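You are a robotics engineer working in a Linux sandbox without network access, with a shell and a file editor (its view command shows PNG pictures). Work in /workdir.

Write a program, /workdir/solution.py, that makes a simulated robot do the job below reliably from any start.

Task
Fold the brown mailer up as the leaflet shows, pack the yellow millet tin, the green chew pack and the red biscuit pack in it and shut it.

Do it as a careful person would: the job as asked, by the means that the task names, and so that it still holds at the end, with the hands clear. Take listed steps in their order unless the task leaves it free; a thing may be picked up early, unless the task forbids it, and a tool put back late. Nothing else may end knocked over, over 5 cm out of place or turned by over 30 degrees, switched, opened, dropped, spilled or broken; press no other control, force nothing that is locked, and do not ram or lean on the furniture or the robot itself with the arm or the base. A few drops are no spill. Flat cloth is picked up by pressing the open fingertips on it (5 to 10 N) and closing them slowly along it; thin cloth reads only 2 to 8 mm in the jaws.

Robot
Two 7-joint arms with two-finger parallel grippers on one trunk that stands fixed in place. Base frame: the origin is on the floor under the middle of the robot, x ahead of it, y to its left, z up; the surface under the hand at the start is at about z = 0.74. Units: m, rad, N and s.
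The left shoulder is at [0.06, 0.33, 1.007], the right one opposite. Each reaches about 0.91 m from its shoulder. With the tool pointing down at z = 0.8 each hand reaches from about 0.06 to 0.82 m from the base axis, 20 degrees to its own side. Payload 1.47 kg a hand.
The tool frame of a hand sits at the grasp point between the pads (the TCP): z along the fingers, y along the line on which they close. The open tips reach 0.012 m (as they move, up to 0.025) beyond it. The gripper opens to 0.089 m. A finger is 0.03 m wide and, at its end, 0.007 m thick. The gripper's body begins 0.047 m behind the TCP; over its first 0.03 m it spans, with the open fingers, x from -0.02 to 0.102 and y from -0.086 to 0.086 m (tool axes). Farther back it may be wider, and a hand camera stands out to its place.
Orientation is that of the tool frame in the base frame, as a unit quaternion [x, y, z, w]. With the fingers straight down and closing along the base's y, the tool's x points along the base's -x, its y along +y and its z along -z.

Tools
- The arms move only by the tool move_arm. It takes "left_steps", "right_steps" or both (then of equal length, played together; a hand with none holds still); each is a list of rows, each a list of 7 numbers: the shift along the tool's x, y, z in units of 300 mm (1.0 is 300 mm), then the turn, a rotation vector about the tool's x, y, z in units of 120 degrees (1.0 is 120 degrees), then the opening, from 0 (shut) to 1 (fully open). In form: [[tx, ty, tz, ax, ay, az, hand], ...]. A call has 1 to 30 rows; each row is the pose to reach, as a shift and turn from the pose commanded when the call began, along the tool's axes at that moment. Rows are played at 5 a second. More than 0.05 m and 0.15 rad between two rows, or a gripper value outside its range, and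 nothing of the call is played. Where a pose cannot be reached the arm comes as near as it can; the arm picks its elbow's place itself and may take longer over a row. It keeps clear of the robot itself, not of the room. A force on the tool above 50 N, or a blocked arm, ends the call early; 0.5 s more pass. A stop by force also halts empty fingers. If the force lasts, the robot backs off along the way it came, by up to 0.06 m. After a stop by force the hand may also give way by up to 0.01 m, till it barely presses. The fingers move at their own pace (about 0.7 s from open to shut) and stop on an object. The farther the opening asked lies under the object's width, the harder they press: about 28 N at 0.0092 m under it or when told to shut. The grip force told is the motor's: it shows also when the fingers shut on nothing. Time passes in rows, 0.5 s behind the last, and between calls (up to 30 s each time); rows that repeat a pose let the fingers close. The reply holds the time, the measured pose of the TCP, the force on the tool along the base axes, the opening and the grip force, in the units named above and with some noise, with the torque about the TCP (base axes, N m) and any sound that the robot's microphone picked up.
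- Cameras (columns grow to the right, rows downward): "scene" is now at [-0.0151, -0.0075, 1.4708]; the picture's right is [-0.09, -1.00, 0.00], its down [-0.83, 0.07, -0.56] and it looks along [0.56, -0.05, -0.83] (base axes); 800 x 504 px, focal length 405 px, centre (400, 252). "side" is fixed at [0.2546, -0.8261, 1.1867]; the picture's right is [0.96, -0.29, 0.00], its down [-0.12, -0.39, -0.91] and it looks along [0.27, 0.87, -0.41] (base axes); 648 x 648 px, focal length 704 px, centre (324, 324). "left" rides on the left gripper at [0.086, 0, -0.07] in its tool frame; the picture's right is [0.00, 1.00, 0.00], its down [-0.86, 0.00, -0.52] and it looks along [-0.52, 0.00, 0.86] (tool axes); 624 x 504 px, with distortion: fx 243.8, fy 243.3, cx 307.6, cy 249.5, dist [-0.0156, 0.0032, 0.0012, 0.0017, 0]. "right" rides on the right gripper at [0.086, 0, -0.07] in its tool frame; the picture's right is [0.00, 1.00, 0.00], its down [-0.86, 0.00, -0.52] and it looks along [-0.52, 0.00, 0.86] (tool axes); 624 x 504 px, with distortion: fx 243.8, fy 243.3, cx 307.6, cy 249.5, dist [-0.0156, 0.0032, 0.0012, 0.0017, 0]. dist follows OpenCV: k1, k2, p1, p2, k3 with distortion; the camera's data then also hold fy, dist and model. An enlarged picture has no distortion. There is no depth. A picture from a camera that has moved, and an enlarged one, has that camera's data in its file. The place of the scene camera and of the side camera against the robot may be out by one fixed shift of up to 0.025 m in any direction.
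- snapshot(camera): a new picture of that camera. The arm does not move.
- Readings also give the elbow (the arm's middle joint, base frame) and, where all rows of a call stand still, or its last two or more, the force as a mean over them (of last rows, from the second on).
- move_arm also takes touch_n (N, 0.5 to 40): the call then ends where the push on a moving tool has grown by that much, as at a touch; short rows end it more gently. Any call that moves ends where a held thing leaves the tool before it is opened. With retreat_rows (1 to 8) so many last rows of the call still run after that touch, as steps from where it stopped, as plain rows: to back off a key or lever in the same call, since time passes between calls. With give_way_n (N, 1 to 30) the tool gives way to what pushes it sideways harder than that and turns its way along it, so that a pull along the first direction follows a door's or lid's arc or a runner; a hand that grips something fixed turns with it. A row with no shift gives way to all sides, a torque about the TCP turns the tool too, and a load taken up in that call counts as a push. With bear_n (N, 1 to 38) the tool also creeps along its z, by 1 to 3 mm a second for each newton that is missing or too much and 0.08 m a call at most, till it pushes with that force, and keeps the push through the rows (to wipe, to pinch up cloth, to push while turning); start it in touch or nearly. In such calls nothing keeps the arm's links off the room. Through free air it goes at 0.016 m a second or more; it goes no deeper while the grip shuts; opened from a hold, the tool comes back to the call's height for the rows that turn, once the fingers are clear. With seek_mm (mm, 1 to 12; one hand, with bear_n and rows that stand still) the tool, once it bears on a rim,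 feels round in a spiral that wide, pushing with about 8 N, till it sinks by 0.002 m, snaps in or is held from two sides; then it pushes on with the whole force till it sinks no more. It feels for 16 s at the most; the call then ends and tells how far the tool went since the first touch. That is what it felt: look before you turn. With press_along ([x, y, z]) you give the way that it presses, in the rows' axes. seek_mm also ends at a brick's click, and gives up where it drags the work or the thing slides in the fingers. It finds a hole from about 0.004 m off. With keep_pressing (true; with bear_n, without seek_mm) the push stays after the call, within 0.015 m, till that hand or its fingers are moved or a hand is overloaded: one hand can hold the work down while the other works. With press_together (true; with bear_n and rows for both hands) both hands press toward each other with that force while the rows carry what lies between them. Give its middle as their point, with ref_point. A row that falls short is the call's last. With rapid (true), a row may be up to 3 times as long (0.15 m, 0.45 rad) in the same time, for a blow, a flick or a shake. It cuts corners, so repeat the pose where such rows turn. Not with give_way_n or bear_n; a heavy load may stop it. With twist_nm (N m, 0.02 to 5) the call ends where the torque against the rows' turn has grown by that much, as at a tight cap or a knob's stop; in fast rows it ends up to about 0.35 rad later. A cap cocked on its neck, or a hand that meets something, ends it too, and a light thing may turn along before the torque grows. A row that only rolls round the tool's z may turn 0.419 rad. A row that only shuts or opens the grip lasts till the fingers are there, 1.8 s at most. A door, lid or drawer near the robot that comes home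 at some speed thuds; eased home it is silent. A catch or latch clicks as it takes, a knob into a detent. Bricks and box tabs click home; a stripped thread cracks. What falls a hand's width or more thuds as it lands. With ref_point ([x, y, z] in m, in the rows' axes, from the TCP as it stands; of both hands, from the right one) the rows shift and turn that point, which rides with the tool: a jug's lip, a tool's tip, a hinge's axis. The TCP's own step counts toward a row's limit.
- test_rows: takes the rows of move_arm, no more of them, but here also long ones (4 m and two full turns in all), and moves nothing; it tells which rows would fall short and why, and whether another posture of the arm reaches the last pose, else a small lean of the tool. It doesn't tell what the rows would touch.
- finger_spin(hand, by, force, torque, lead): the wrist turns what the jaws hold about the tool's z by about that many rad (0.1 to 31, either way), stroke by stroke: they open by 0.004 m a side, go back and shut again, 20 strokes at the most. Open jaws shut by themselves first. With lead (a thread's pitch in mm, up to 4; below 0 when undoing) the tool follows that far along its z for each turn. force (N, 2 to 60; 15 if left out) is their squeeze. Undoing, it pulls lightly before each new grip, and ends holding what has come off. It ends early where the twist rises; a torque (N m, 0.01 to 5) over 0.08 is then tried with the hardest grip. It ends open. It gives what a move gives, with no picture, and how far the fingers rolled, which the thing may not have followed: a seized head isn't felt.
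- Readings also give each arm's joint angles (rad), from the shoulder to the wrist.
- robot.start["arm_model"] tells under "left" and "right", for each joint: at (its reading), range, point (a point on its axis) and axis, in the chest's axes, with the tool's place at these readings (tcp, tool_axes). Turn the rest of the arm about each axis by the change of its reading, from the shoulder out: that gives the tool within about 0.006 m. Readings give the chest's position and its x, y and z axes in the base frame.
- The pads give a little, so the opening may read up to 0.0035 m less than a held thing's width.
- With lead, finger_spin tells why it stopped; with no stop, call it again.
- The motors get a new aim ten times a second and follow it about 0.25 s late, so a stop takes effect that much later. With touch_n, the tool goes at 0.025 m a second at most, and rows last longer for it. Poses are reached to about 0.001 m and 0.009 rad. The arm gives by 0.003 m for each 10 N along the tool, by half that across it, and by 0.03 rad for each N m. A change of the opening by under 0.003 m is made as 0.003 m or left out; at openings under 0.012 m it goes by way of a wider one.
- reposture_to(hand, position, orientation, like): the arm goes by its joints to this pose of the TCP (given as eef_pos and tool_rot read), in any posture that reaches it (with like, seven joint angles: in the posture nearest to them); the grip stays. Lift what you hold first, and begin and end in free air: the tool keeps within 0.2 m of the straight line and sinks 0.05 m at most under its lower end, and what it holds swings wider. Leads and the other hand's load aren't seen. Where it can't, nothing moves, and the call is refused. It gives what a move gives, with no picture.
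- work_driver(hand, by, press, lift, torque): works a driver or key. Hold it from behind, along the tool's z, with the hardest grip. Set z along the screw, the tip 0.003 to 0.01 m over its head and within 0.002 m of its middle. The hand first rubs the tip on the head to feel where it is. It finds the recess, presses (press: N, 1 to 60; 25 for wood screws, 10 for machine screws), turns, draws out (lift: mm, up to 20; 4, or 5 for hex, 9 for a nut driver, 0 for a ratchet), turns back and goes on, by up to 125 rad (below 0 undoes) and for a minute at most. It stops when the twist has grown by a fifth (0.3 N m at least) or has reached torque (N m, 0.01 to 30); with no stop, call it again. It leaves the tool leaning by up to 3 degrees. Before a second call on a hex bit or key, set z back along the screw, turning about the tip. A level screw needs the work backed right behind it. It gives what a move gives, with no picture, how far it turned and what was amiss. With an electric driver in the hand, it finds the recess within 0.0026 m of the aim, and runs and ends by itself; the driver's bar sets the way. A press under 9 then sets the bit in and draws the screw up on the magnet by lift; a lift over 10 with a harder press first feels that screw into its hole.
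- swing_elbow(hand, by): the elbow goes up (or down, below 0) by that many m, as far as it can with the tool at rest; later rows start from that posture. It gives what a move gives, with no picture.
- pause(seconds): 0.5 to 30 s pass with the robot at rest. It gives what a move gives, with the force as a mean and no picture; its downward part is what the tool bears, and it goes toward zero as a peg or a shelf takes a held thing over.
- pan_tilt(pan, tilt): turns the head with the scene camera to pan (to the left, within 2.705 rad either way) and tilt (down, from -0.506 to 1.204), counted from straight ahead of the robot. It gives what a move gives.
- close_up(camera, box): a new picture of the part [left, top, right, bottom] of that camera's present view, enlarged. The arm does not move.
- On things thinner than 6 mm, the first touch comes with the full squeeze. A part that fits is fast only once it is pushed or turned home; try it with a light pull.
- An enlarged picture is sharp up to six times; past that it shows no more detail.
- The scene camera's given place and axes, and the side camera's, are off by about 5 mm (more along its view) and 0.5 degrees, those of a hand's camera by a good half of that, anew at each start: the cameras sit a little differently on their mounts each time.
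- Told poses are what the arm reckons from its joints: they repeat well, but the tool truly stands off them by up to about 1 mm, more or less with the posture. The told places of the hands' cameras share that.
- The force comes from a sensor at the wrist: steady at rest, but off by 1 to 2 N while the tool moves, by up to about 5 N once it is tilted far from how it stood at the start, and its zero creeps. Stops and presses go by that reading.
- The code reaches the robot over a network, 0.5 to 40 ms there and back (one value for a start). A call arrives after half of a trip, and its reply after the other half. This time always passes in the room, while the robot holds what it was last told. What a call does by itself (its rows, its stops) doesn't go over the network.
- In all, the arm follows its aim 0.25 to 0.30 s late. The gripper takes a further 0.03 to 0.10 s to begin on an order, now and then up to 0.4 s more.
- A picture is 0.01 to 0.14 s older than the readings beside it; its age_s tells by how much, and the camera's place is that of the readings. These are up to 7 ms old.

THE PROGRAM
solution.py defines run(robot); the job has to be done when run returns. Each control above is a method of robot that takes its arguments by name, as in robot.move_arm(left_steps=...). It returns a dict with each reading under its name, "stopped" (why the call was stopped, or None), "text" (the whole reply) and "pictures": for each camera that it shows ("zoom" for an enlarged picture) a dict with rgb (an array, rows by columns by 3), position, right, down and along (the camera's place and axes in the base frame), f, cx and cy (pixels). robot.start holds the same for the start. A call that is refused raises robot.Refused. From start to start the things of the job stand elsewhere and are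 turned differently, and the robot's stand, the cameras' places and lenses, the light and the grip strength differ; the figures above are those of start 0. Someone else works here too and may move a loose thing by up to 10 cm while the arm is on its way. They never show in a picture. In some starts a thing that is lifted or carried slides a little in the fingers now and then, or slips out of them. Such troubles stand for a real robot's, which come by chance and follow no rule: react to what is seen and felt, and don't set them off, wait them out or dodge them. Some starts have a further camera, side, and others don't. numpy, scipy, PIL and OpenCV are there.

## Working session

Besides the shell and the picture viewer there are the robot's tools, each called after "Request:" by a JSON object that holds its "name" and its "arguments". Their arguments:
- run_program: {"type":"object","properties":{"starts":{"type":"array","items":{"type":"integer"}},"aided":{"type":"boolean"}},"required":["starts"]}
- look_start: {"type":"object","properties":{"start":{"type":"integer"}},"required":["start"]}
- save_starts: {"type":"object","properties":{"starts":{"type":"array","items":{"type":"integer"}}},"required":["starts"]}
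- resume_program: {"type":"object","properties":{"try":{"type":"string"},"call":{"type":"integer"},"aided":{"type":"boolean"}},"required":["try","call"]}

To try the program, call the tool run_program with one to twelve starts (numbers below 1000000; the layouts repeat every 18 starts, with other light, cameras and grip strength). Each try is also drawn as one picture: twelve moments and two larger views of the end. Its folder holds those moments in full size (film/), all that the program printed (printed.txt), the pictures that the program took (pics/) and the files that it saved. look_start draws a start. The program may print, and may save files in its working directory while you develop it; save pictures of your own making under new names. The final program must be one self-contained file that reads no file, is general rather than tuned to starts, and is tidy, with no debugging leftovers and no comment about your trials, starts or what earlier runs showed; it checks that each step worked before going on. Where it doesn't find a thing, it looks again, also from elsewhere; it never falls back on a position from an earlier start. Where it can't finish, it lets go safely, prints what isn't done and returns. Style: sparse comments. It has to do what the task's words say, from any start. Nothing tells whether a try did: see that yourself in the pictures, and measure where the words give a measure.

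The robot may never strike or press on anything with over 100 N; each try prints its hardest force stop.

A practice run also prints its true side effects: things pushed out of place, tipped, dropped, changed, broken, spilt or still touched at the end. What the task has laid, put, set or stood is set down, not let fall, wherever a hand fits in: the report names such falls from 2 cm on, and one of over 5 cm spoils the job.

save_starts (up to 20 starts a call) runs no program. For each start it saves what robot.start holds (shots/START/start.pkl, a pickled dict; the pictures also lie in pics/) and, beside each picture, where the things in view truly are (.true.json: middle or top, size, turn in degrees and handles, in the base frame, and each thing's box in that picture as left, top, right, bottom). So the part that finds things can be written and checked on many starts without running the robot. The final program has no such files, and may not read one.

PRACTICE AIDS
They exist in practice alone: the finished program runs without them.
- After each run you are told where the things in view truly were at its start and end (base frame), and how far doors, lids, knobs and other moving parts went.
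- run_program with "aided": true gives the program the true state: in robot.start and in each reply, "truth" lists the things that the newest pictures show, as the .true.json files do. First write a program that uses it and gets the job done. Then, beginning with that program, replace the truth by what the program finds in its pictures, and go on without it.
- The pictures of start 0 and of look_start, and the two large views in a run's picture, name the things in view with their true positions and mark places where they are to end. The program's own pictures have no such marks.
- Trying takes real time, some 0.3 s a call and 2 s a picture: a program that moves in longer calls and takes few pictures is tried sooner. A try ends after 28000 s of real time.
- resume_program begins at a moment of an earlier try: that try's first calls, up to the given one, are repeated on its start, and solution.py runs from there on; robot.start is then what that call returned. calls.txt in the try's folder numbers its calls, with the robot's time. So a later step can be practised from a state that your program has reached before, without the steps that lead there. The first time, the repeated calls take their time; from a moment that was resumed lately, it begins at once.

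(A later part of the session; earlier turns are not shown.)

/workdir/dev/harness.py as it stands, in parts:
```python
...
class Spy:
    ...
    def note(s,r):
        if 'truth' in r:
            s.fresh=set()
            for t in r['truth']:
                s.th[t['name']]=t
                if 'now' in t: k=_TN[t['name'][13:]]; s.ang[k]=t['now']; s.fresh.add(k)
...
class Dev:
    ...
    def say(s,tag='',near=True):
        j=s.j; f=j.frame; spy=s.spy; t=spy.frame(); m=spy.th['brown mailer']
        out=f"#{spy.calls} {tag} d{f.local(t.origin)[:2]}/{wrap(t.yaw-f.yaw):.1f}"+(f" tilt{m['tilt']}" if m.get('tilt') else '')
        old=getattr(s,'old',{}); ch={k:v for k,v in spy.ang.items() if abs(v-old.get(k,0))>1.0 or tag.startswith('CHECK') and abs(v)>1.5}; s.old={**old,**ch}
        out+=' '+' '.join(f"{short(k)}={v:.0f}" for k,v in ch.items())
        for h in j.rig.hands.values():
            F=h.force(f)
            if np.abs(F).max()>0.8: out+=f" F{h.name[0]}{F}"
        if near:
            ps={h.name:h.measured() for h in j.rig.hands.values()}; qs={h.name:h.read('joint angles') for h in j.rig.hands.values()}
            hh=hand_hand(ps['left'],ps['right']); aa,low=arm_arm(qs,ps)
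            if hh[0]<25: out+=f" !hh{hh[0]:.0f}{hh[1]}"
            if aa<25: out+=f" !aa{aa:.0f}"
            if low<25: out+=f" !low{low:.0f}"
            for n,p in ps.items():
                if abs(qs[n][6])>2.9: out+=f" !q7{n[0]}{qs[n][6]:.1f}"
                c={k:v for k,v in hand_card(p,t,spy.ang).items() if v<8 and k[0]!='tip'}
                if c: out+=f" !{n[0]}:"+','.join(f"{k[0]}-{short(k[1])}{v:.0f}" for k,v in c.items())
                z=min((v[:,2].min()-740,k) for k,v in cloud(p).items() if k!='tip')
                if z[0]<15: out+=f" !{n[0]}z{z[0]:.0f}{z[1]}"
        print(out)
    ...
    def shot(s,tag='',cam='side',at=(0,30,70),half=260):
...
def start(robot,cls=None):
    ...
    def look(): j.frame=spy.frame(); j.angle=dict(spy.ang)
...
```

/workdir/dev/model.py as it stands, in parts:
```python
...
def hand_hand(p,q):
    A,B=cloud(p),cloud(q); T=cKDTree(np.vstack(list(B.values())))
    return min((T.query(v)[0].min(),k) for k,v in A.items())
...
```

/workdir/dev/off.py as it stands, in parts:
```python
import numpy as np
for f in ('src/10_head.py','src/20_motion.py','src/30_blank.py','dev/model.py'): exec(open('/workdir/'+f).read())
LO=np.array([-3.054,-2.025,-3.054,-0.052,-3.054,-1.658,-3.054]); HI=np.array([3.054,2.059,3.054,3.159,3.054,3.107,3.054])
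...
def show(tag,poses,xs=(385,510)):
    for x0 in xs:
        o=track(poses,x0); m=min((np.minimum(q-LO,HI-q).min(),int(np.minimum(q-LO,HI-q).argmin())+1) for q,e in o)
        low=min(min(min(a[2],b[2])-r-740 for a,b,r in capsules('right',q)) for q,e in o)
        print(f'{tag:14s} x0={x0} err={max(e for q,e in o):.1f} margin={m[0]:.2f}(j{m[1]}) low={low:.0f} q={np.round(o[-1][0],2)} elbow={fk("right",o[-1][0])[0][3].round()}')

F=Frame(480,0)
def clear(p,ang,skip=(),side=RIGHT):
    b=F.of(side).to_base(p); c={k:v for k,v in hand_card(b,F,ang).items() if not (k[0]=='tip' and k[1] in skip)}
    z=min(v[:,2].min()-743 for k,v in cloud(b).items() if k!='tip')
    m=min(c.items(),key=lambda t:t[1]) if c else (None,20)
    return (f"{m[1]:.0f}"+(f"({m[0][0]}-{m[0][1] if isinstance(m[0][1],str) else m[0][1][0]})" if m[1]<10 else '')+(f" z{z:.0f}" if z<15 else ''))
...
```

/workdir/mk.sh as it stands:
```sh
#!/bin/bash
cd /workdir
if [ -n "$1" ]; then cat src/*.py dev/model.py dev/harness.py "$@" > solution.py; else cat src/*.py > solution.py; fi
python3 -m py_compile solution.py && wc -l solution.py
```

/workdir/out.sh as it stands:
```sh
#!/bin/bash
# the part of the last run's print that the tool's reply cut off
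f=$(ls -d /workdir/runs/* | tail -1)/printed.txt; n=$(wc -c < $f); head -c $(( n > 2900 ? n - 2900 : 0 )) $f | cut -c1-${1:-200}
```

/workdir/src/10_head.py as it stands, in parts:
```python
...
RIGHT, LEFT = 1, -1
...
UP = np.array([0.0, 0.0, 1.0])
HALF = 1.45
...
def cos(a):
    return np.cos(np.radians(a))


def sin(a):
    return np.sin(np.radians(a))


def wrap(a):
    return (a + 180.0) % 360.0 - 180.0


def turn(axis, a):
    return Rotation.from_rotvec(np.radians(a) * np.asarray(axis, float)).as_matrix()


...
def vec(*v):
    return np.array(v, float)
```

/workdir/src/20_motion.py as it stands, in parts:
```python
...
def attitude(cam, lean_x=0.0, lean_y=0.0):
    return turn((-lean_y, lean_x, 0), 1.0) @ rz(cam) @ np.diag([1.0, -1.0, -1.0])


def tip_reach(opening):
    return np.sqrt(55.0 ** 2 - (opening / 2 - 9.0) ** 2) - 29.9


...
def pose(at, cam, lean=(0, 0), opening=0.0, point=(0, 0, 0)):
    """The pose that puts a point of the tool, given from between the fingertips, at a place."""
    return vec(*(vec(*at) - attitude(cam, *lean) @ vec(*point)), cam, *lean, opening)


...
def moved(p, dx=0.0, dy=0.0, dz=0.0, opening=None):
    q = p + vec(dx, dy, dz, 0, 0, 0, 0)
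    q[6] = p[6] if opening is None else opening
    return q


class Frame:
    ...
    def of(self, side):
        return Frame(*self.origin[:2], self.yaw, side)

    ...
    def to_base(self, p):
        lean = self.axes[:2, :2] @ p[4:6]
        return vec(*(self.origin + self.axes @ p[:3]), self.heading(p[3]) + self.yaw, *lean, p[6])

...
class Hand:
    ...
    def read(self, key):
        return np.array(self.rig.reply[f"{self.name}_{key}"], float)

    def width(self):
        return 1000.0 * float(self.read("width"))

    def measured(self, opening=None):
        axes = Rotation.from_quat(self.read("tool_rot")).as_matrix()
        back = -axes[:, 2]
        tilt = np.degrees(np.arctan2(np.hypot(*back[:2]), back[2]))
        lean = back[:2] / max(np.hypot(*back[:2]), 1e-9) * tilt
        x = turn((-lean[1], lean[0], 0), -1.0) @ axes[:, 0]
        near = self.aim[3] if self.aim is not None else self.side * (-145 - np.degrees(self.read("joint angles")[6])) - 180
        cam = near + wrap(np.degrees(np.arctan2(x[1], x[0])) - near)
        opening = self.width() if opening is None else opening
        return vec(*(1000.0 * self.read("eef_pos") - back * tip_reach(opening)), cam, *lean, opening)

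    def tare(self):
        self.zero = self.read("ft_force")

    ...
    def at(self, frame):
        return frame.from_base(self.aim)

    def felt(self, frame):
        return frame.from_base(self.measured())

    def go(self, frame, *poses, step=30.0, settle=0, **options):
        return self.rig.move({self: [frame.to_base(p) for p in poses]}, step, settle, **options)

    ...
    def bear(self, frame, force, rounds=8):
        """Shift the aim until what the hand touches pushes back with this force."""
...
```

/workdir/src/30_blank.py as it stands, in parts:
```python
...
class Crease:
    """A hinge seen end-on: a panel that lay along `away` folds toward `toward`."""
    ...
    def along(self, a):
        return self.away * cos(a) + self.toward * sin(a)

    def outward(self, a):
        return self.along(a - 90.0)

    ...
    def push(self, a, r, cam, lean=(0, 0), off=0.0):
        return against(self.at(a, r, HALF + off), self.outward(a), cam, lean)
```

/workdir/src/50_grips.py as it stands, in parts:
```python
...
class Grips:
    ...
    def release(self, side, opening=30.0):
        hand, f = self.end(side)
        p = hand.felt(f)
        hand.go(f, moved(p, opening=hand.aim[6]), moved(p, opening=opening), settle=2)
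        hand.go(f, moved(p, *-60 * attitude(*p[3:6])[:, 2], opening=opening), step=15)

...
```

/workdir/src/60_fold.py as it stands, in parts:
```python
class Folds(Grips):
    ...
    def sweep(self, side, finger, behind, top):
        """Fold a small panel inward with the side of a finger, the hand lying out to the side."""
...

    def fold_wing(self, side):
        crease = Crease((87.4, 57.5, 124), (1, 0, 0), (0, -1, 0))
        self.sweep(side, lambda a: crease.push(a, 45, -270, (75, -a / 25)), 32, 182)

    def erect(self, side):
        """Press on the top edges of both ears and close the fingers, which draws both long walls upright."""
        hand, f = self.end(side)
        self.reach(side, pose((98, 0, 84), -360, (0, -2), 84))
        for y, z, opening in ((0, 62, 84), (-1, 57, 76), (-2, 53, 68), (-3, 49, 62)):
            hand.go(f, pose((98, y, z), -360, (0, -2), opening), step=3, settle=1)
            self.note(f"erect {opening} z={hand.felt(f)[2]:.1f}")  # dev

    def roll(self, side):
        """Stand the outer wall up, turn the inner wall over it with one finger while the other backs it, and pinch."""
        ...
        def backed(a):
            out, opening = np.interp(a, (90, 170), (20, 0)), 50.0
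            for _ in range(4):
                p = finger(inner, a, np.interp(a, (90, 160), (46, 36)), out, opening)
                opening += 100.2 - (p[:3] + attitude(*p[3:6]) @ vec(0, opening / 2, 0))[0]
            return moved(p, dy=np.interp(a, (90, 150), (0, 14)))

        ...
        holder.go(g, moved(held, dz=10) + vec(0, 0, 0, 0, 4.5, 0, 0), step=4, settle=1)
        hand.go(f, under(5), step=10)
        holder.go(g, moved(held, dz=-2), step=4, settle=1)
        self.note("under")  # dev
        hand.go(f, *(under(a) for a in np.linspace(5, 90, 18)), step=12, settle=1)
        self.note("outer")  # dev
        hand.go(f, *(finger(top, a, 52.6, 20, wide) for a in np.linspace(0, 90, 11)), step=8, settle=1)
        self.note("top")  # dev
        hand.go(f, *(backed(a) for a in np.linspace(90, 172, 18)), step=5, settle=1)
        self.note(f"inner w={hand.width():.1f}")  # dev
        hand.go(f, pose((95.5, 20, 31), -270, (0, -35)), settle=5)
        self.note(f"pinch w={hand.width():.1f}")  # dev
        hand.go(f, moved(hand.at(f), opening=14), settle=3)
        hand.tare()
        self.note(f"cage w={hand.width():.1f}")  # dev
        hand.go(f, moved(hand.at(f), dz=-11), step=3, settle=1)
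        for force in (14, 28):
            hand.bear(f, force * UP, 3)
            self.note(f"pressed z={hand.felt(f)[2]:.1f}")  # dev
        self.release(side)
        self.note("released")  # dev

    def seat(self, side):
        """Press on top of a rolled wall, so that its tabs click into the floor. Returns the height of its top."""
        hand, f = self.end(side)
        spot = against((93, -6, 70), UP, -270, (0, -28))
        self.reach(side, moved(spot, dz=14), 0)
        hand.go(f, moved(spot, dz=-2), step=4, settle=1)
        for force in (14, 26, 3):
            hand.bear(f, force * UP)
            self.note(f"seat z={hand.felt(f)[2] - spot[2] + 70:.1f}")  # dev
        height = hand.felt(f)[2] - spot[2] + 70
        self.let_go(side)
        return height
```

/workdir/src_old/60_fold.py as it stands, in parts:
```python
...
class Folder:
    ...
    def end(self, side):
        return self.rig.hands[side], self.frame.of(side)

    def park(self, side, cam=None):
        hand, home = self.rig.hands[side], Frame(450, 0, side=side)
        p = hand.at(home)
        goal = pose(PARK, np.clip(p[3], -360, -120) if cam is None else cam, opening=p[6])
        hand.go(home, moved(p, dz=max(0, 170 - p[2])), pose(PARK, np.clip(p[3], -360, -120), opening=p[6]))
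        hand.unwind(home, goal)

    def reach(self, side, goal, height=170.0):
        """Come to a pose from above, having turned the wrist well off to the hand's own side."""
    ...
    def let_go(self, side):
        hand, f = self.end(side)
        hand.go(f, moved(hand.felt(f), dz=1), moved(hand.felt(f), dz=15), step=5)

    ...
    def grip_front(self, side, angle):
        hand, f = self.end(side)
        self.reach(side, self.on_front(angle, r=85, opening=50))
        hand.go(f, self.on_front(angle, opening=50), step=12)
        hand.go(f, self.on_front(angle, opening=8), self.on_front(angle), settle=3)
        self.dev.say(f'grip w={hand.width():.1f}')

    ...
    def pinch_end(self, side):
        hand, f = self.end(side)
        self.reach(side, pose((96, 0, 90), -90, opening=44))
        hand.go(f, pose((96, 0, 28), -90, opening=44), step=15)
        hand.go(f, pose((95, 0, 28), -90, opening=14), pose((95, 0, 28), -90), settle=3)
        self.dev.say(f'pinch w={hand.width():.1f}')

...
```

Request:
{"name": "resume_program", "arguments": {"try": "040_start0", "call": 151, "aided": true}}

```text
start 0: the program ran to its end; ended at 448 s after 52 calls; force stops 0; side effects: none; picture: runs/041_start0/film.png
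truly, at the start (base frame, m): brown mailer middle [0.453, -0.07, 0.741], turned -69.0 degrees; yellow millet tin middle [0.6, 0.274, 0.748], turned 97.0 degrees; brown mailer inside top [0.457, -0.068, 0.743], turned -69.0 degrees; green chew pack middle [0.386, -0.354, 0.748], turned 30.0 degrees; red biscuit pack middle [0.571, -0.404, 0.748], turned -151.0 degrees; brown mailer left wall top middle [0.393, 0.087, 0.741], turned to 0.0 degrees (shut 90.0, open 0.0); brown mailer left inner wall middle [0.38, 0.12, 0.741], turned to 0.0 degrees (shut 90.0, open 0.0); brown mailer left outer wall middle [0.406, 0.053, 0.741], turned to -0.0 degrees (shut 90.0, open 0.0); brown mailer right front ear middle [0.414, -0.213, 0.741], turned to -0.0 degrees (shut 90.0, open 0.0); brown mailer left front ear middle [0.328, 0.011, 0.741], turned to -0.0 degrees (shut 90.0, open 0.0); brown mailer left back ear middle [0.493, 0.074, 0.741], turned to 0.0 degrees (shut 90.0, open 0.0); brown mailer right outer wall middle [0.501, -0.192, 0.741], turned to -0.0 degrees (shut 90.0, open 0.0); brown mailer right wall top middle [0.514, -0.226, 0.741], turned to 0.0 degrees (shut 90.0, open 0.0); brown mailer right inner wall middle [0.527, -0.26, 0.741], turned to 0.0 degrees (shut 90.0, open 0.0); brown mailer front wall middle [0.37, -0.102, 0.741], turned to 0.0 degrees (shut 90.0, open 0.0); brown mailer left lid wing middle [0.579, 0.098, 0.741], turned to 0.0 degrees (shut 90.0, open 0.0)
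truly, at the end (base frame, m): brown mailer middle [0.501, -0.078, 0.741], turned -94.0 degrees; yellow millet tin middle [0.6, 0.274, 0.748], turned 97.0 degrees; brown mailer inside top [0.505, -0.078, 0.743], turned -94.0 degrees; green chew pack middle [0.386, -0.354, 0.748], turned 30.0 degrees; red biscuit pack middle [0.571, -0.404, 0.748], turned -151.0 degrees; brown mailer right lid wing middle [0.581, -0.195, 0.859], turned to 1.2 degrees (shut 90.0, open 0.0); brown mailer right front ear middle [0.455, -0.172, 0.778], turned to 85.6 degrees (shut 90.0, open 0.0); brown mailer tuck flap middle [0.611, -0.085, 0.939], turned to -0.0 degrees (shut 90.0, open 0.0); brown mailer right back ear middle [0.535, -0.178, 0.778], turned to 83.0 degrees (shut 90.0, open 0.0); brown mailer lid middle [0.588, -0.083, 0.858], turned to -0.8 degrees (shut 90.0, open 0.0); brown mailer right wall top middle [0.49, -0.245, 0.742], turned to 0.1 degrees (shut 90.0, open 0.0); brown mailer right inner wall middle [0.487, -0.281, 0.742], turned to -0.0 degrees (shut 90.0, open 0.0); brown mailer right outer wall middle [0.492, -0.209, 0.742], turned to 0.0 degrees (shut 90.0, open 0.0); brown mailer left inner wall middle [0.511, 0.083, 0.793], turned to 42.2 degrees (shut 90.0, open 0.0); brown mailer front wall middle [0.437, -0.073, 0.773], turned to 76.2 degrees (shut 90.0, open 0.0); brown mailer left wall top middle [0.512, 0.087, 0.758], turned to 45.4 degrees (shut 90.0, open 0.0)
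truly, parts that move: brown mailer left wall top turns from 90 (shut) to 0 (open) degrees: 0 at the start, -0.4 to 92.1 on the way, 45.4 at the end; brown mailer left inner wall turns from 90 (shut) to 0 (open) degrees: 0 at the start, 0 to 81.4 on the way, 42.2 at the end; brown mailer left outer wall turns from 90 (shut) to 0 (open) degrees: -0 at the start, -0 to 90.4 on the way, 12.1 at the end; brown mailer right front ear turns from 90 (shut) to 0 (open) degrees: -0 at the start, -0 to 90.3 on the way, 85.6 at the end; brown mailer left front ear turns from 90 (shut) to 0 (open) degrees: -0 at the start, -0 to 90 on the way, 68.2 at the end; brown mailer left back ear turns from 90 (shut) to 0 (open) degrees: 0 at the start, 0 to 90 on the way, 65 at the end; brown mailer right outer wall turns from 90 (shut) to 0 (open) degrees: -0 at the start, -0 to 0.8 on the way, 0 at the end; brown mailer right wall top turns from 90 (shut) to 0 (open) degrees: 0 at the start, 0 to 0.1 on the way, 0.1 at the end
layout 0
#4 under d[-0.   0.7]/-0.3 RfE=90 RbE=90 Rwing=1 front=85 back=84 lid=-2 LfE=87 Linner=5 Ltop=6 Louter=10 Fr[0.4 0.6 4.2]
#5 outer d[ 0.  -0.4]/0.2 LfE=89 Louter=88 LbE=89 Fr[ 0.  -0.5  4. ]
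#6 top d[ 0. -0.]/0.2 Linner=10 Ltop=79 Louter=90 Fr[ 0.9 -1.1  5.7] Fl[-1.5  0.1  2.7]
#7 inner w=21.7 d[0.9 1. ]/-0.4 Linner=71 Ltop=92 Fr[0.6 0.1 4.4] Fl[ 1.5 -1.2  7.4] !aa19 !l:link-Louter5,link-Ltop6
#8 pinch w=20.5 d[-0.1  1.3]/-0.5 Linner=74 Ltop=90 Louter=89 Fr[-0.1  1.2  3.6] Fl[ 3.1 -3.4 13.6] !aa21 !l:link-Louter4,link-Ltop5
#9 cage w=19.8 d[-0.1  1.3]/-0.5 Linner=79 Ltop=87 Fr[0.  1.4 3.2] !aa21 !l:link-Louter4,link-Ltop5
#11 pressed z=33.9 d[-0.1  1.3]/-0.5  Fr[-0.1  1.5  3.9] Fl[ 0.5  1.6 13.7] !aa22 !l:link-Louter3,link-Ltop5
#14 pressed z=25.0 d[-0.1  1.3]/-0.7 Linner=81 Ltop=85 Fr[-0.4  2.6  3.9] Fl[-0.2  0.8 21.3] !aa23 !l:link-LfE7,body-LfE3,link-Louter4,body-Louter1,link-Ltop5,body-Ltop0,body-Linner1
#16 released d[-0.8 -2.8]/1.6 RbE=89 Linner=54 Ltop=61 Louter=84 Fr[-0.3 -0.1  4.9] Fl[-2.6  1.7 -9.8]
#22 CHECK left d[0. 0.]/0.0 RfE=86 RbE=83 front=76 back=78 LfE=87 Linner=47 Ltop=52 Louter=51 LbE=83 Fl[-2.4  2.1 -9.9]
#25 pinch w=2.7 d[74.1  0.9]/-0.2 back=75 LfE=68 Linner=44 Ltop=45 Louter=1 LbE=65 !l:link-Linner4
#29 under d[-0.1  1.7]/0.4  Fl[0.2 0.3 0.9] !l:link-Linner4
#30 outer d[-0.1  1.4]/0.2  !l:link-Linner4
#31 top d[-0.1  1.3]/0.1  !l:link-Linner4
#32 inner w=15.6 d[-0.3  1.4]/0.3 RbE=86 Ltop=46 !r:link-RfE5 !l:link-Linner4
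#33 pinch w=2.7 d[-0.3  1.6]/0.4 RfE=90 RbE=90 Fr[-0.3 -1.   4.5] Fl[-0.4  1.   0.6] !r:link-RfE4 !l:link-Linner4
#34 cage w=14.1 d[-0.   1.7]/0.4 RfE=86 RbE=83 !r:link-RfE7,body-RfE7 !l:link-Linner4
#38 pressed z=15.2 d[-0.1  1.4]/0.1  Fr[-0.3  4.3 11.8] !r:link-RfE7,body-RfE0,link-RbE7 !l:link-Linner4
#40 pressed z=10.9 d[-0.  -0.6]/-0.4 Ltop=45 Fr[ 0.8 -0.8 28. ] !r:body-front4,body-RfE0,link-RbE6 !l:link-Linner4
#42 released d[-0.3  1.7]/0.4  !l:link-Linner4
#48 CHECK box d[0. 0.]/0.0 RfE=86 RbE=83 front=76 back=75 LfE=68 Linner=42 Ltop=45 Louter=12 LbE=65
```

```bash
cd /workdir; python3 - <<'E'
s=open('src/60_fold.py').read()
s=s.replace("out, opening = np.interp(a, (90, 170), (20, 0)), 50.0","out, opening = np.interp(a, (90, 150), (20, 0)), 50.0")
s=s.replace("np.interp(a, (90, 160), (46, 36))","np.interp(a, (90, 148, 175), (46, 44, 29))")
s=s.replace('''        hand.go(f, *(backed(a) for a in np.linspace(90, 172, 18)), step=5, settle=1)
''','''        hand.go(f, *(backed(a) for a in np.linspace(90, 150, 12)), step=6)
        self.note(f"150 w={hand.width():.1f}")  # dev
        hand.go(f, *(backed(a) for a in np.linspace(150, 175, 11)), settle=1)
''')
s=s.replace("hand.go(f, pose((95.5, 20, 31), -270, (0, -35)), settle=5)","hand.go(f, pose((95.5, 20, 40), -270, (0, -35)), settle=5)")
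s=s.replace("hand.go(f, moved(hand.at(f), dz=-11), step=3, settle=1)\n        for force in (14, 28)","hand.go(f, moved(hand.at(f), dz=-20), step=4, settle=1)\n        for force in (14, 28)")
open('src/60_fold.py','w').write(s)
E
cat > dev/t1.py <<'E'
def run(robot):
    j,spy=start(robot); h,f=j.end(RIGHT); h.aim=h.measured(0.0)
    j.roll(LEFT); j.park(LEFT,-90); j.release(RIGHT); j.park(RIGHT,-270); j.look(); j.note('CHECK left')
    if j.angle['inner',LEFT]<80: return
    j.pinch_end(LEFT); j.look(); j.roll(RIGHT); j.park(RIGHT,-270); j.release(LEFT); j.park(LEFT,-360); j.look(); j.note('CHECK box')
    j.dev.shot('box','scene',at=(0,20,80),half=200); j.dev.shot('box','side',at=(0,20,80),half=200)
E
./mk.sh dev/p1.py dev/t1.py
```

```text
785 solution.py
```

Request:
{"name": "resume_program", "arguments": {"try": "040_start0", "call": 151, "aided": true}}

```text
start 0: the program ran to its end; ended at 450 s after 53 calls; force stops 0; side effects: none; picture: runs/042_start0/film.png
truly, at the start (base frame, m): brown mailer middle [0.453, -0.07, 0.741], turned -69.0 degrees; yellow millet tin middle [0.6, 0.274, 0.748], turned 97.0 degrees; brown mailer inside top [0.457, -0.068, 0.743], turned -69.0 degrees; green chew pack middle [0.386, -0.354, 0.748], turned 30.0 degrees; red biscuit pack middle [0.571, -0.404, 0.748], turned -151.0 degrees; brown mailer left wall top middle [0.393, 0.087, 0.741], turned to 0.0 degrees (shut 90.0, open 0.0); brown mailer left inner wall middle [0.38, 0.12, 0.741], turned to 0.0 degrees (shut 90.0, open 0.0); brown mailer left outer wall middle [0.406, 0.053, 0.741], turned to -0.0 degrees (shut 90.0, open 0.0); brown mailer right front ear middle [0.414, -0.213, 0.741], turned to -0.0 degrees (shut 90.0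, open 0.0); brown mailer left front ear middle [0.328, 0.011, 0.741], turned to -0.0 degrees (shut 90.0, open 0.0); brown mailer left back ear middle [0.493, 0.074, 0.741], turned to 0.0 degrees (shut 90.0, open 0.0); brown mailer right outer wall middle [0.501, -0.192, 0.741], turned to -0.0 degrees (shut 90.0, open 0.0); brown mailer right wall top middle [0.514, -0.226, 0.741], turned to 0.0 degrees (shut 90.0, open 0.0); brown mailer right inner wall middle [0.527, -0.26, 0.741], turned to 0.0 degrees (shut 90.0, open 0.0); brown mailer front wall middle [0.37, -0.102, 0.741], turned to 0.0 degrees (shut 90.0, open 0.0); brown mailer left lid wing middle [0.579, 0.098, 0.741], turned to 0.0 degrees (shut 90.0, open 0.0)
truly, at the end (base frame, m): brown mailer middle [0.504, -0.005, 0.741], turned -94.0 degrees; yellow millet tin middle [0.6, 0.274, 0.748], turned 97.0 degrees; brown mailer inside top [0.508, -0.005, 0.743], turned -94.0 degrees; green chew pack middle [0.386, -0.354, 0.748], turned 30.0 degrees; red biscuit pack middle [0.571, -0.404, 0.748], turned -151.0 degrees; brown mailer right lid wing middle [0.555, -0.12, 0.863], turned to 1.2 degrees (shut 90.0, open 0.0); brown mailer left lid wing middle [0.571, 0.102, 0.863], turned to 0.2 degrees (shut 90.0, open 0.0); brown mailer right wall top middle [0.498, -0.1, 0.807], turned to 91.4 degrees (shut 90.0, open 0.0); brown mailer left wall top middle [0.511, 0.09, 0.808], turned to 89.1 degrees (shut 90.0, open 0.0); brown mailer right outer wall middle [0.497, -0.103, 0.775], turned to 89.6 degrees (shut 90.0, open 0.0); brown mailer right front ear middle [0.466, -0.097, 0.773], turned to 89.5 degrees (shut 90.0, open 0.0); brown mailer tuck flap middle [0.566, -0.009, 0.947], turned to -0.0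 degrees (shut 90.0, open 0.0); brown mailer right inner wall middle [0.498, -0.096, 0.775], turned to 87.9 degrees (shut 90.0, open 0.0); brown mailer left front ear middle [0.479, 0.092, 0.773], turned to 89.5 degrees (shut 90.0, open 0.0); brown mailer left outer wall middle [0.511, 0.094, 0.775], turned to 89.6 degrees (shut 90.0, open 0.0); brown mailer right back ear middle [0.529, -0.102, 0.773], turned to 89.5 degrees (shut 90.0, open 0.0)
truly, parts that move: brown mailer left wall top turns from 90 (shut) to 0 (open) degrees: 0 at the start, -0.4 to 92.6 on the way, 89.1 at the end; brown mailer left inner wall turns from 90 (shut) to 0 (open) degrees: 0 at the start, 0 to 109.3 on the way, 90.3 at the end; brown mailer left outer wall turns from 90 (shut) to 0 (open) degrees: -0 at the start, -0 to 90.4 on the way, 89.6 at the end; brown mailer right front ear turns from 90 (shut) to 0 (open) degrees: -0 at the start, -0 to 90.4 on the way, 89.5 at the end; brown mailer left front ear turns from 90 (shut) to 0 (open) degrees: -0 at the start, -0 to 90.1 on the way, 89.5 at the end; brown mailer left back ear turns from 90 (shut) to 0 (open) degrees: 0 at the start, 0 to 90.1 on the way, 89.5 at the end; brown mailer right outer wall turns from 90 (shut) to 0 (open) degrees: -0 at the start, -0 to 90.4 on the way, 89.6 at the end; brown mailer right wall top turns from 90 (shut) to 0 (open) degrees: 0 at the start, 0 to 99.4 on the way, 91.4 at the end
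ink-Ltop8,body-Ltop0,link-Linner6,body-Linner1
#15 pressed z=19.2 d[-0.   0.3]/-0.1 Linner=90 Ltop=90 Louter=90 Fr[-0.7  1.6  2.8] Fl[ 0.2 -1.2 25.5] !aa24 !l:body-LfE0,link-Louter6,body-Louter1,body-Ltop0,link-Linner6,body-Linner1
#17 released d[-0.   0.3]/-0.1  Fr[ 0.2 -0.8  6.4]
#23 CHECK left d[0. 0.]/0.0 RfE=86 RbE=83 front=87 back=87 LfE=90 Linner=89 Ltop=90 Louter=90 LbE=90
#26 pinch w=9.5 d[-0.   0.5]/0.1  Fl[-0.4 -1.4  6.3] !l:body-lid6,body-Lwing6,link-Louter6,link-Ltop7,link-Linner7
#30 under d[0.3 0.6]/-0.1 tilt1 Router=10 Rtop=6 Rinner=5 Fl[-0.9 -2.3  5.9] !l:body-lid6,body-Lwing6,link-Louter7,link-Ltop7,link-Linner6
#31 outer d[0.9 1.5]/-0.2 RfE=89 Router=88 Fl[ 0.1 -0.6  5.1] !l:body-lid6,body-Lwing6,link-Louter7,link-Ltop6,link-Linner6
#32 top d[-0.1  1.4]/-0.2 RbE=90 Router=90 Rtop=80 Rinner=10 Fr[ 1.2 -0.8  1. ] Fl[-1.   1.9  1.6] !l:body-lid6,body-Lwing6,link-Louter7,link-Ltop7,link-Linner7
#33 150 w=34.6 d[-0.2  2.4]/0.4 Rtop=99 Rinner=48 Fr[ 0.5 -1.2  2.9] Fl[-1.2  2.1  2.7] !aa2 !r:link-Router5,link-Rtop7 !l:body-lid6,body-Lwing6,link-Louter6,link-Ltop7,link-Linner7
#34 inner w=20.5 d[2.8 2.6]/0.4 tilt1 Router=89 Rtop=89 Rinner=76 Fr[-2.8 -1.6  0. ] Fl[1.1 1.1 4.2] !aa12 !r:link-Router4,link-Rtop5 !l:body-lid7,body-Lwing7,link-Louter8,link-Ltop6,link-Linner6
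#35 pinch w=9.5 d[0.8 2.8]/0.7 tilt1 Rtop=73 Rinner=107 Fr[ 0.7 -2.3 -1.3] Fl[-0.1  2.2  3.7] !aa12 !r:link-Router5,link-Rtop6,link-Rinner5 !l:body-lid6,body-Lwing6,link-Louter7,link-Ltop6,link-Linner6
#36 cage w=14.4 d[0.9 0.8]/0.1 Rtop=79 Rinner=100 Fl[-0.9 -1.9  5.8] !aa12 !r:link-Router6,link-Rtop7 !l:body-lid6,body-Lwing6,link-Louter7,link-Ltop7,link-Linner6
  >>#37 heard: click, click
#39 pressed z=19.7 d[1.  0.5]/-0.2 Router=90 Rtop=85 Rinner=94 Fr[-0.1 -1.  12.7] Fl[-0.2 -0.   3.8] !aa14 !r:cam-lid7,link-RfE8,body-RfE0,cam-Rwing7,link-Router5,body-Router0,link-Rtop7,body-Rtop0,link-Rinner7,body-Rinner1 !l:body-lid6,body-Lwing6,link-Louter7,link-Ltop7,link-Linner6
#41 pressed z=18.7 d[1.  0.1]/0.1 Rtop=92 Rinner=88 Fr[ 0.4  0.1 26.5] Fl[-0.2  1.   6. ] !aa15 !r:cam-lid6,link-RfE7,body-RfE1,cam-Rwing6,link-Router4,body-Router0,link-Rtop7,body-Rtop0,link-Rinner8,body-Rinner0 !l:body-lid6,body-Lwing6,link-Louter7,link-Ltop7,link-Linner6
#43 released d[1.  0.1]/0.1  Fl[-0.8 -2.2  6.9] !aa20 !l:body-lid6,body-Lwing6,link-Louter7,link-Ltop6,link-Linner6
#49 CHECK box d[0. 0.]/0.0 RfE=90 RbE=90 Router=90 Rtop=91 front=89 back=89 Rinner=88 LfE=90 Linner=90 Ltop=89 Louter=90 LbE=90
```

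```bash
cd /workdir; tail -6 runs/042*/calls.txt; ./out.sh 170
```

```text
199 444.0 s move_arm
200 450.0 s reposture_to
201 450.1 s snapshot
202 450.1 s close_up
203 450.2 s snapshot
204 450.2 s close_up
layout 0
#4 under d[-0.   0.9]/-0.3 RfE=90 RbE=90 Rwing=1 front=85 back=84 lid=-2 LfE=87 Linner=5 Ltop=6 Louter=10 Fr[-0.   0.3  3. ] Fl[-1.  -0.4 -0.5] !l:link-Linner8
#5 outer d[ 0. -0.]/0.2 LfE=89 Louter=89 LbE=89 Fr[ 0.4 -0.8  5.3]
#6 top d[ 0. -0.]/0.2 Linner=10 Ltop=79 Louter=90 Fr[0.1 0.6 3.4] Fl[-1.7  0.2  2.7]
#7 150 w=34.6 d[-0.   0.3]/-0.1 Linner=55 Ltop=93 Fr[ 0.8 -0.5  5.4] Fl[-0.1 -0.9  3.2] !aa9 !l:link-Louter4,link-Ltop5
#8 inner w=19.4 d[-2.1  1.2]/-0.1 tilt1 Router=1 Linner=83 Ltop=84 Louter=89 Fr[-1.4  0.1  3.9] Fl[1.6 0.1 0.4] !aa21 !l:link-Louter4,link-Ltop6
#
```

View /workdir/runs/042_start0/shots.png

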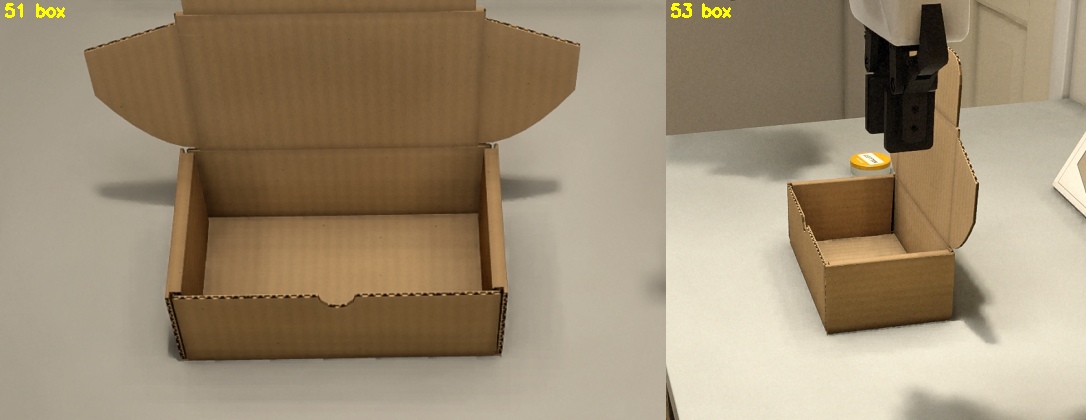

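```bash
cd /workdir; python3 - <<'E'
s=open('src/20_motion.py').read()
s=s.replace('''def tip_reach(opening):''','''def bearing(axes, near):
    """The inverse of attitude, with the camera's heading nearest to the one given."""
    back = -axes[:, 2]
    lean = back[:2] / max(np.hypot(*back[:2]), 1e-9) * np.degrees(np.arctan2(np.hypot(*back[:2]), back[2]))
    x = turn((-lean[1], lean[0], 0), -1.0) @ axes[:, 0]
    return near + wrap(np.degrees(np.arctan2(x[1], x[0])) - near), *lean


def tip_reach(opening):''')
a=s.index("        back = -axes[:, 2]\n        tilt"); b=s.index("    def tare(self)")
s=s[:a]+'''        near = self.aim[3] if self.aim is not None else self.side * (-145 - np.degrees(self.read("joint angles")[6])) - 180
        opening = self.width() if opening is None else opening
        return vec(*(1000.0 * self.read("eef_pos") + axes[:, 2] * tip_reach(opening)), *bearing(axes, near), opening)

'''+s[b:]
open('src/20_motion.py','w').write(s)
E
cat > dev/e8.py <<'E'
exec(open('/workdir/dev/off.py').read())
box={'front':89,'back':89,'lid':0}
for s in (1,-1): box.update({('front ear',s):90,('back ear',s):90,('outer',s):90,('top',s):90,('inner',s):90,('wing',s):93})
hold=F.of(LEFT).to_base(pose(Crease((42,-56.3,HALF),(0,-1,0)).at(90,34),-360,(15,0)))
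for cam in (-360,-180):
  for lean,x in ((0,45),(25,45),(45,55)):
    cr=Crease((x,58.5,177.1),UP,(0,-1,0))
    ps=[]
    for a in np.linspace(0,105,8):
        ps.append(vec(*cr.at(a,30),*bearing(turn((1,0,0),a)@attitude(cam,lean),ps[-1][3] if ps else cam),0))
    show(f'{cam} {lean}',ps,(500,)); print('   ',ps[-1],[clear(p,{**box,'flap':a},('flap',)) for p,a in zip(ps,np.linspace(0,105,8))],[round(hand_hand(F.to_base(p),hold)[0]) for p in ps])
cr=Crease((87.4,57.5,124),(1,0,0),(0,-1,0))
ps=[cr.push(a,45,-270,(75,-a/25)) for a in np.linspace(0,180,10)]
show('wing',ps,(500,)); print([clear(p,{**box,('wing',1):a},(('wing',1),)) for p,a in zip(ps,np.linspace(0,180,10))],[round(hand_hand(F.to_base(p),hold)[0]) for p in ps])
E
python3 dev/e8.py
```

```text
-360 0         x0=500 err=262.5 margin=0.00(j5) low=57 q=[-0.3  1.2  1.1  2.5 -3.   2.2  3. ] elbow=[ 341. -382. 1090.]
    [  45.    29.5  169.3 -360.    -0.  -105.     0. ] ['12', '13', '13', '13', '13', '14', '14', '14'] [96, 78, 60, 49, 41, 14, 6, 4]
-360 25        x0=500 err=57.7 margin=0.00(j5) low=64 q=[ 0.1  0.5  0.5  2.7  3.   1.8 -1.9] elbow=[ 232. -293. 1247.]
    [  45.    29.5  169.3 -327.8   45.   -93.3    0. ] ['7(link-flap)', '7(link-flap)', '7(link-flap)', '8(link-flap)', '8(link-flap)', '8(link-flap)', '8(link-flap)', '6(link-wing)'] [99, 94, 89, 81, 73, 66, 57, 56]
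-360 45        x0=500 err=0.0 margin=0.37(j5) low=78 q=[ 0.4  0.4 -0.1  2.6  2.7  1.6 -1.6] elbow=[ 203. -271. 1261.]
    [  55.    29.5  169.3 -303.3   72.3  -69.9    0. ] ['11', '11', '11', '11', '12', '12', '8(link-wing)', '0(tip-wing)'] [110, 105, 101, 94, 89, 85, 83, 83]
-180 0         x0=500 err=0.0 margin=0.67(j4) low=57 q=[ 1.3  0.6 -0.3  2.4 -2.1  1.6  1.5] elbow=[ 127. -143. 1229.]
    [  45.    29.5  169.3 -180.    -0.  -105.     0. ] ['12', '13', '13', '13', '13', '14', '14', '14'] [74, 45, 19, 4, 2, 1, 1, 1]
-180 25        x0=500 err=149.3 margin=0.00(j2) low=-56 q=[ 3.   2.1 -0.7  2.4  3.   0.2 -2.1] elbow=[-176. -273.  835.]
    [  45.    29.5  169.3 -147.8   45.   -93.3    0. ] ['7(link-flap)', '7(link-flap)', '7(link-flap)', '8(link-flap)', '8(link-flap)', '8(link-flap)', '8(link-flap)', '6(link-wing)'] [99, 80, 62, 51, 46, 27, 22, 19]
-180 45        x0=500 err=167.9 margin=0.00(j5) low=58 q=[ 2.2  1.6 -1.1  2.8  3.   1.3 -3. ] elbow=[-77. -67. 981.]
    [  55.    29.5  169.3 -123.3   72.3  -69.9    0. ] ['11', '11', '11', '11', '12', '12', '8(link-wing)', '0(tip-wing)'] [110, 105, 101, 94, 89, 76, 68, 66]
wing           x0=500 err=0.0 margin=0.94(j4) low=126 q=[ 0.4  0.5 -0.3  2.1  1.7  1.4 -1.1] elbow=[ 231. -278. 1245.]
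['20', '20', '20', '20', '20', '20', '20', '20', '14', '1(tip-lid)'] [177, 170, 159, 142, 122, 106, 96, 88, 84, 83]
```

```bash
cd /workdir; python3 - <<'E'
s=open('src/60_fold.py').read()
a=s.index('    def fold_wing('); b=s.index('    def erect(')
s=s[:a]+s[b:]
s=s[:s.index('    def seat(')].rstrip()+'\n'
open('src/60_fold.py','w').write(s)
E
cat > src/70_lid.py <<'E'


class Lid(Folds):
    def fold_wing(self, side):
        crease = Crease((87.4, 58.5, 124), (1, 0, 0), (0, -1, 0))
        self.sweep(side, lambda a: crease.push(a, 45, -270, (75, -a / 25)), 32, 182)

    def fold_flap(self, side):
        """Pinch the tuck flap and turn it about its crease; a mere push would fold the lid instead."""
        hand, f = self.end(side)
        crease = Crease((48, 59, 177.1), UP, (0, -1, 0))

        def pinch(a, opening=0.0):
            return vec(*crease.at(a, 32), *bearing(turn((1, 0, 0), a) @ attitude(-360, 42), -360), opening)

        self.reach(side, moved(pinch(0, 50), 45, 0, 50))
        hand.go(f, pinch(0, 50), step=15)
        hand.go(f, pinch(0, 12), pinch(0), settle=3)
        self.note(f"flap w={hand.width():.1f}")  # dev
        hand.go(f, *(pinch(a) for a in np.linspace(0, 104, 14)), settle=1)
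        self.note("104")  # dev
        hand.go(f, *(pinch(a) for a in np.linspace(104, 55, 7)))
        self.release(side)
        self.note("free")  # dev

    def brace(self, side):
        """Press on a side wall from outside, where the closing lid passes by."""
        self.hold(side, 94.5, 0, 18, (55, 0), -270, z=67, height=130)

    def tuck(self, side):
        """Straddle lid and flap, squeeze the flap in until it clears the front wall, and bring the lid down."""
        hand, f = self.end(side)
        lid = Crease((10, 57.5, 67.95), UP, (0, -1, 0))

        def straddle(a, flap, r, lean, gap=0.0):
            ridge = lid.at(a, 109.2)
            front = ridge + r * lid.along(a + flap) + HALF * lid.outward(a + flap)
            across = vec(0, cos(lean), -sin(lean))
            opening = (HALF + gap - (front - ridge) @ lid.outward(a)) / (across @ lid.outward(a))
            return pose(front + across * opening / 2, -360, (0, lean), opening)

        def run(*keys):
            way = [np.linspace(a, b, 7)[1:] for a, b in zip(keys, keys[1:])]
            hand.go(f, *(straddle(*k) for k in np.vstack(way)), step=8, settle=1)
            self.note(f"tuck {keys[-1][:2]} w={hand.width():.1f}")  # dev

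        keys = [(0, 35, 44, 0, 12), (0, 80, 44, 0, 6), (2, 105, 42, 0, 0), (12, 114, 42, 0, 0), (34, 114, 40, 0, 0),
                (57, 114, 40, -23, 0), (67, 110, 38, -23, 0)]
        self.reach(side, moved(straddle(*keys[0]), dz=20), 260)
        for pair in zip(keys, keys[1:]):
            run(*pair)
        self.dev.shot("tucked", at=(0, 0, 80), half=150)  # dev
        last = straddle(*keys[-1])
        back = last[:3] + attitude(*last[3:6]) @ vec(0, -last[6] / 2, 0)
        r = (back - lid.point) @ lid.along(67)
        for a in (69, 78, 86, 92):
            hand.go(f, pose(lid.at(a, r, HALF), -360, opening=58, point=(0, -29, 0)), step=5, settle=1)
            self.note(f"down {a}")  # dev
        self.let_go(side)
        self.note("free")  # dev

    def press_lid(self, side):
        hand, f = self.end(side)
        self.reach(side, pose((0, -38, 105), -360), 0)
        hand.go(f, pose((0, -38, 70), -360), step=5, settle=1)
        for force in (5, 15):
            hand.bear(f, force * UP)
            self.note(f"press z={hand.felt(f)[2]:.1f}")  # dev
        self.let_go(side)
E
cat > dev/t1.py <<'E'
def run(robot):
    j,spy=start(robot); j.park(LEFT,-360); j.park(RIGHT,-270); j.look()
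    j.grip_front(LEFT); j.look(); j.fold_wing(RIGHT); j.park(RIGHT,-360); j.release(LEFT); j.park(LEFT,-270); j.look(); j.note('CHECK')
    j.grip_front(RIGHT); j.look(); j.fold_wing(LEFT); j.look(); j.fold_flap(LEFT); j.look(); j.note('CHECK'); j.dev.shot('flap',at=(0,0,110),half=170)
    j.brace(LEFT); j.release(RIGHT); j.look(); j.note('CHECK braced')
    j.tuck(RIGHT); j.dev.shot('down',at=(0,0,80),half=150); j.press_lid(RIGHT); j.park(RIGHT); j.let_go(LEFT); j.park(LEFT); j.look(); j.note('CHECK end')
    j.dev.shot('box','scene',at=(0,0,60),half=170); j.dev.shot('box','side',at=(0,0,60),half=150)
E
sed -i 's/if v<8 and k\[0\]/if v<4 and k[0]/' dev/harness.py; ./mk.sh dev/p1.py dev/t1.py
```

```text
841 solution.py
```

Request:
{"name": "resume_program", "arguments": {"try": "042_start0", "call": 200, "aided": true}}

```text
start 0: the program crashed; ended at 450 s after 0 calls; force stops 0; side effects: none; picture: runs/043_start0/film.png
truly, at the start (base frame, m): brown mailer middle [0.453, -0.07, 0.741], turned -69.0 degrees; yellow millet tin middle [0.6, 0.274, 0.748], turned 97.0 degrees; brown mailer inside top [0.457, -0.068, 0.743], turned -69.0 degrees; green chew pack middle [0.386, -0.354, 0.748], turned 30.0 degrees; red biscuit pack middle [0.571, -0.404, 0.748], turned -151.0 degrees; brown mailer left wall top middle [0.393, 0.087, 0.741], turned to 0.0 degrees (shut 90.0, open 0.0); brown mailer left inner wall middle [0.38, 0.12, 0.741], turned to 0.0 degrees (shut 90.0, open 0.0); brown mailer left outer wall middle [0.406, 0.053, 0.741], turned to -0.0 degrees (shut 90.0, open 0.0); brown mailer right front ear middle [0.414, -0.213, 0.741], turned to -0.0 degrees (shut 90.0, open 0.0); brown mailer left front ear middle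 [0.328, 0.011, 0.741], turned to -0.0 degrees (shut 90.0, open 0.0); brown mailer left back ear middle [0.493, 0.074, 0.741], turned to 0.0 degrees (shut 90.0, open 0.0); brown mailer right outer wall middle [0.501, -0.192, 0.741], turned to -0.0 degrees (shut 90.0, open 0.0); brown mailer right wall top middle [0.514, -0.226, 0.741], turned to 0.0 degrees (shut 90.0, open 0.0); brown mailer right inner wall middle [0.527, -0.26, 0.741], turned to 0.0 degrees (shut 90.0, open 0.0); brown mailer front wall middle [0.37, -0.102, 0.741], turned to 0.0 degrees (shut 90.0, open 0.0); brown mailer left lid wing middle [0.579, 0.098, 0.741], turned to 0.0 degrees (shut 90.0, open 0.0)
truly, at the end (base frame, m): brown mailer middle [0.504, -0.005, 0.741], turned -94.0 degrees; yellow millet tin middle [0.6, 0.274, 0.748], turned 97.0 degrees; brown mailer inside top [0.508, -0.005, 0.743], turned -94.0 degrees; green chew pack middle [0.386, -0.354, 0.748], turned 30.0 degrees; red biscuit pack middle [0.571, -0.404, 0.748], turned -151.0 degrees; brown mailer right lid wing middle [0.555, -0.12, 0.863], turned to 1.2 degrees (shut 90.0, open 0.0); brown mailer left lid wing middle [0.571, 0.102, 0.863], turned to 0.2 degrees (shut 90.0, open 0.0); brown mailer right wall top middle [0.498, -0.1, 0.807], turned to 91.4 degrees (shut 90.0, open 0.0); brown mailer left wall top middle [0.511, 0.09, 0.808], turned to 89.1 degrees (shut 90.0, open 0.0); brown mailer right outer wall middle [0.497, -0.103, 0.775], turned to 89.6 degrees (shut 90.0, open 0.0); brown mailer right front ear middle [0.466, -0.097, 0.773], turned to 89.5 degrees (shut 90.0, open 0.0); brown mailer tuck flap middle [0.566, -0.009, 0.947], turned to -0.0 degrees (shut 90.0, open 0.0); brown mailer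 right inner wall middle [0.498, -0.096, 0.775], turned to 87.9 degrees (shut 90.0, open 0.0); brown mailer left front ear middle [0.479, 0.092, 0.773], turned to 89.5 degrees (shut 90.0, open 0.0); brown mailer left outer wall middle [0.511, 0.094, 0.775], turned to 89.6 degrees (shut 90.0, open 0.0); brown mailer right back ear middle [0.529, -0.102, 0.773], turned to 89.5 degrees (shut 90.0, open 0.0)
truly, parts that move: brown mailer left wall top turns from 90 (shut) to 0 (open) degrees: 0 at the start, -0.4 to 92.6 on the way, 89.1 at the end; brown mailer left inner wall turns from 90 (shut) to 0 (open) degrees: 0 at the start, 0 to 109.3 on the way, 90.3 at the end; brown mailer left outer wall turns from 90 (shut) to 0 (open) degrees: -0 at the start, -0 to 90.4 on the way, 89.6 at the end; brown mailer right front ear turns from 90 (shut) to 0 (open) degrees: -0 at the start, -0 to 90.4 on the way, 89.5 at the end; brown mailer left front ear turns from 90 (shut) to 0 (open) degrees: -0 at the start, -0 to 90.1 on the way, 89.5 at the end; brown mailer left back ear turns from 90 (shut) to 0 (open) degrees: 0 at the start, 0 to 90.1 on the way, 89.5 at the end; brown mailer right outer wall turns from 90 (shut) to 0 (open) degrees: -0 at the start, -0 to 90.4 on the way, 89.6 at the end; brown mailer right wall top turns from 90 (shut) to 0 (open) degrees: 0 at the start, 0 to 99.4 on the way, 91.4 at the end
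layout 0
Traceback (most recent call last):
  File "solution.py", line 837, in run
    j.grip_front(LEFT); j.look(); j.fold_wing(RIGHT); j.park(RIGHT,-360); j.release(LEFT); j.park(LEFT,-270); j.look(); j.note('CHECK')
    ~~~~~~~~~~~~^^^^^^
  File "solution.py", line 350, in grip_front
    angle = self.angle["front"]
            ~~~~~~~~~~^^^^^^^^^
KeyError: 'front'
```

```bash
cd /workdir; sed -i "s/j,spy=start(robot); j.park(LEFT,-360)/j,spy=start(robot); spy.ang.update({'front':89,'back':89}); j.park(LEFT,-360)/" dev/t1.py; ./mk.sh dev/p1.py dev/t1.py
```

```text
841 solution.py
```

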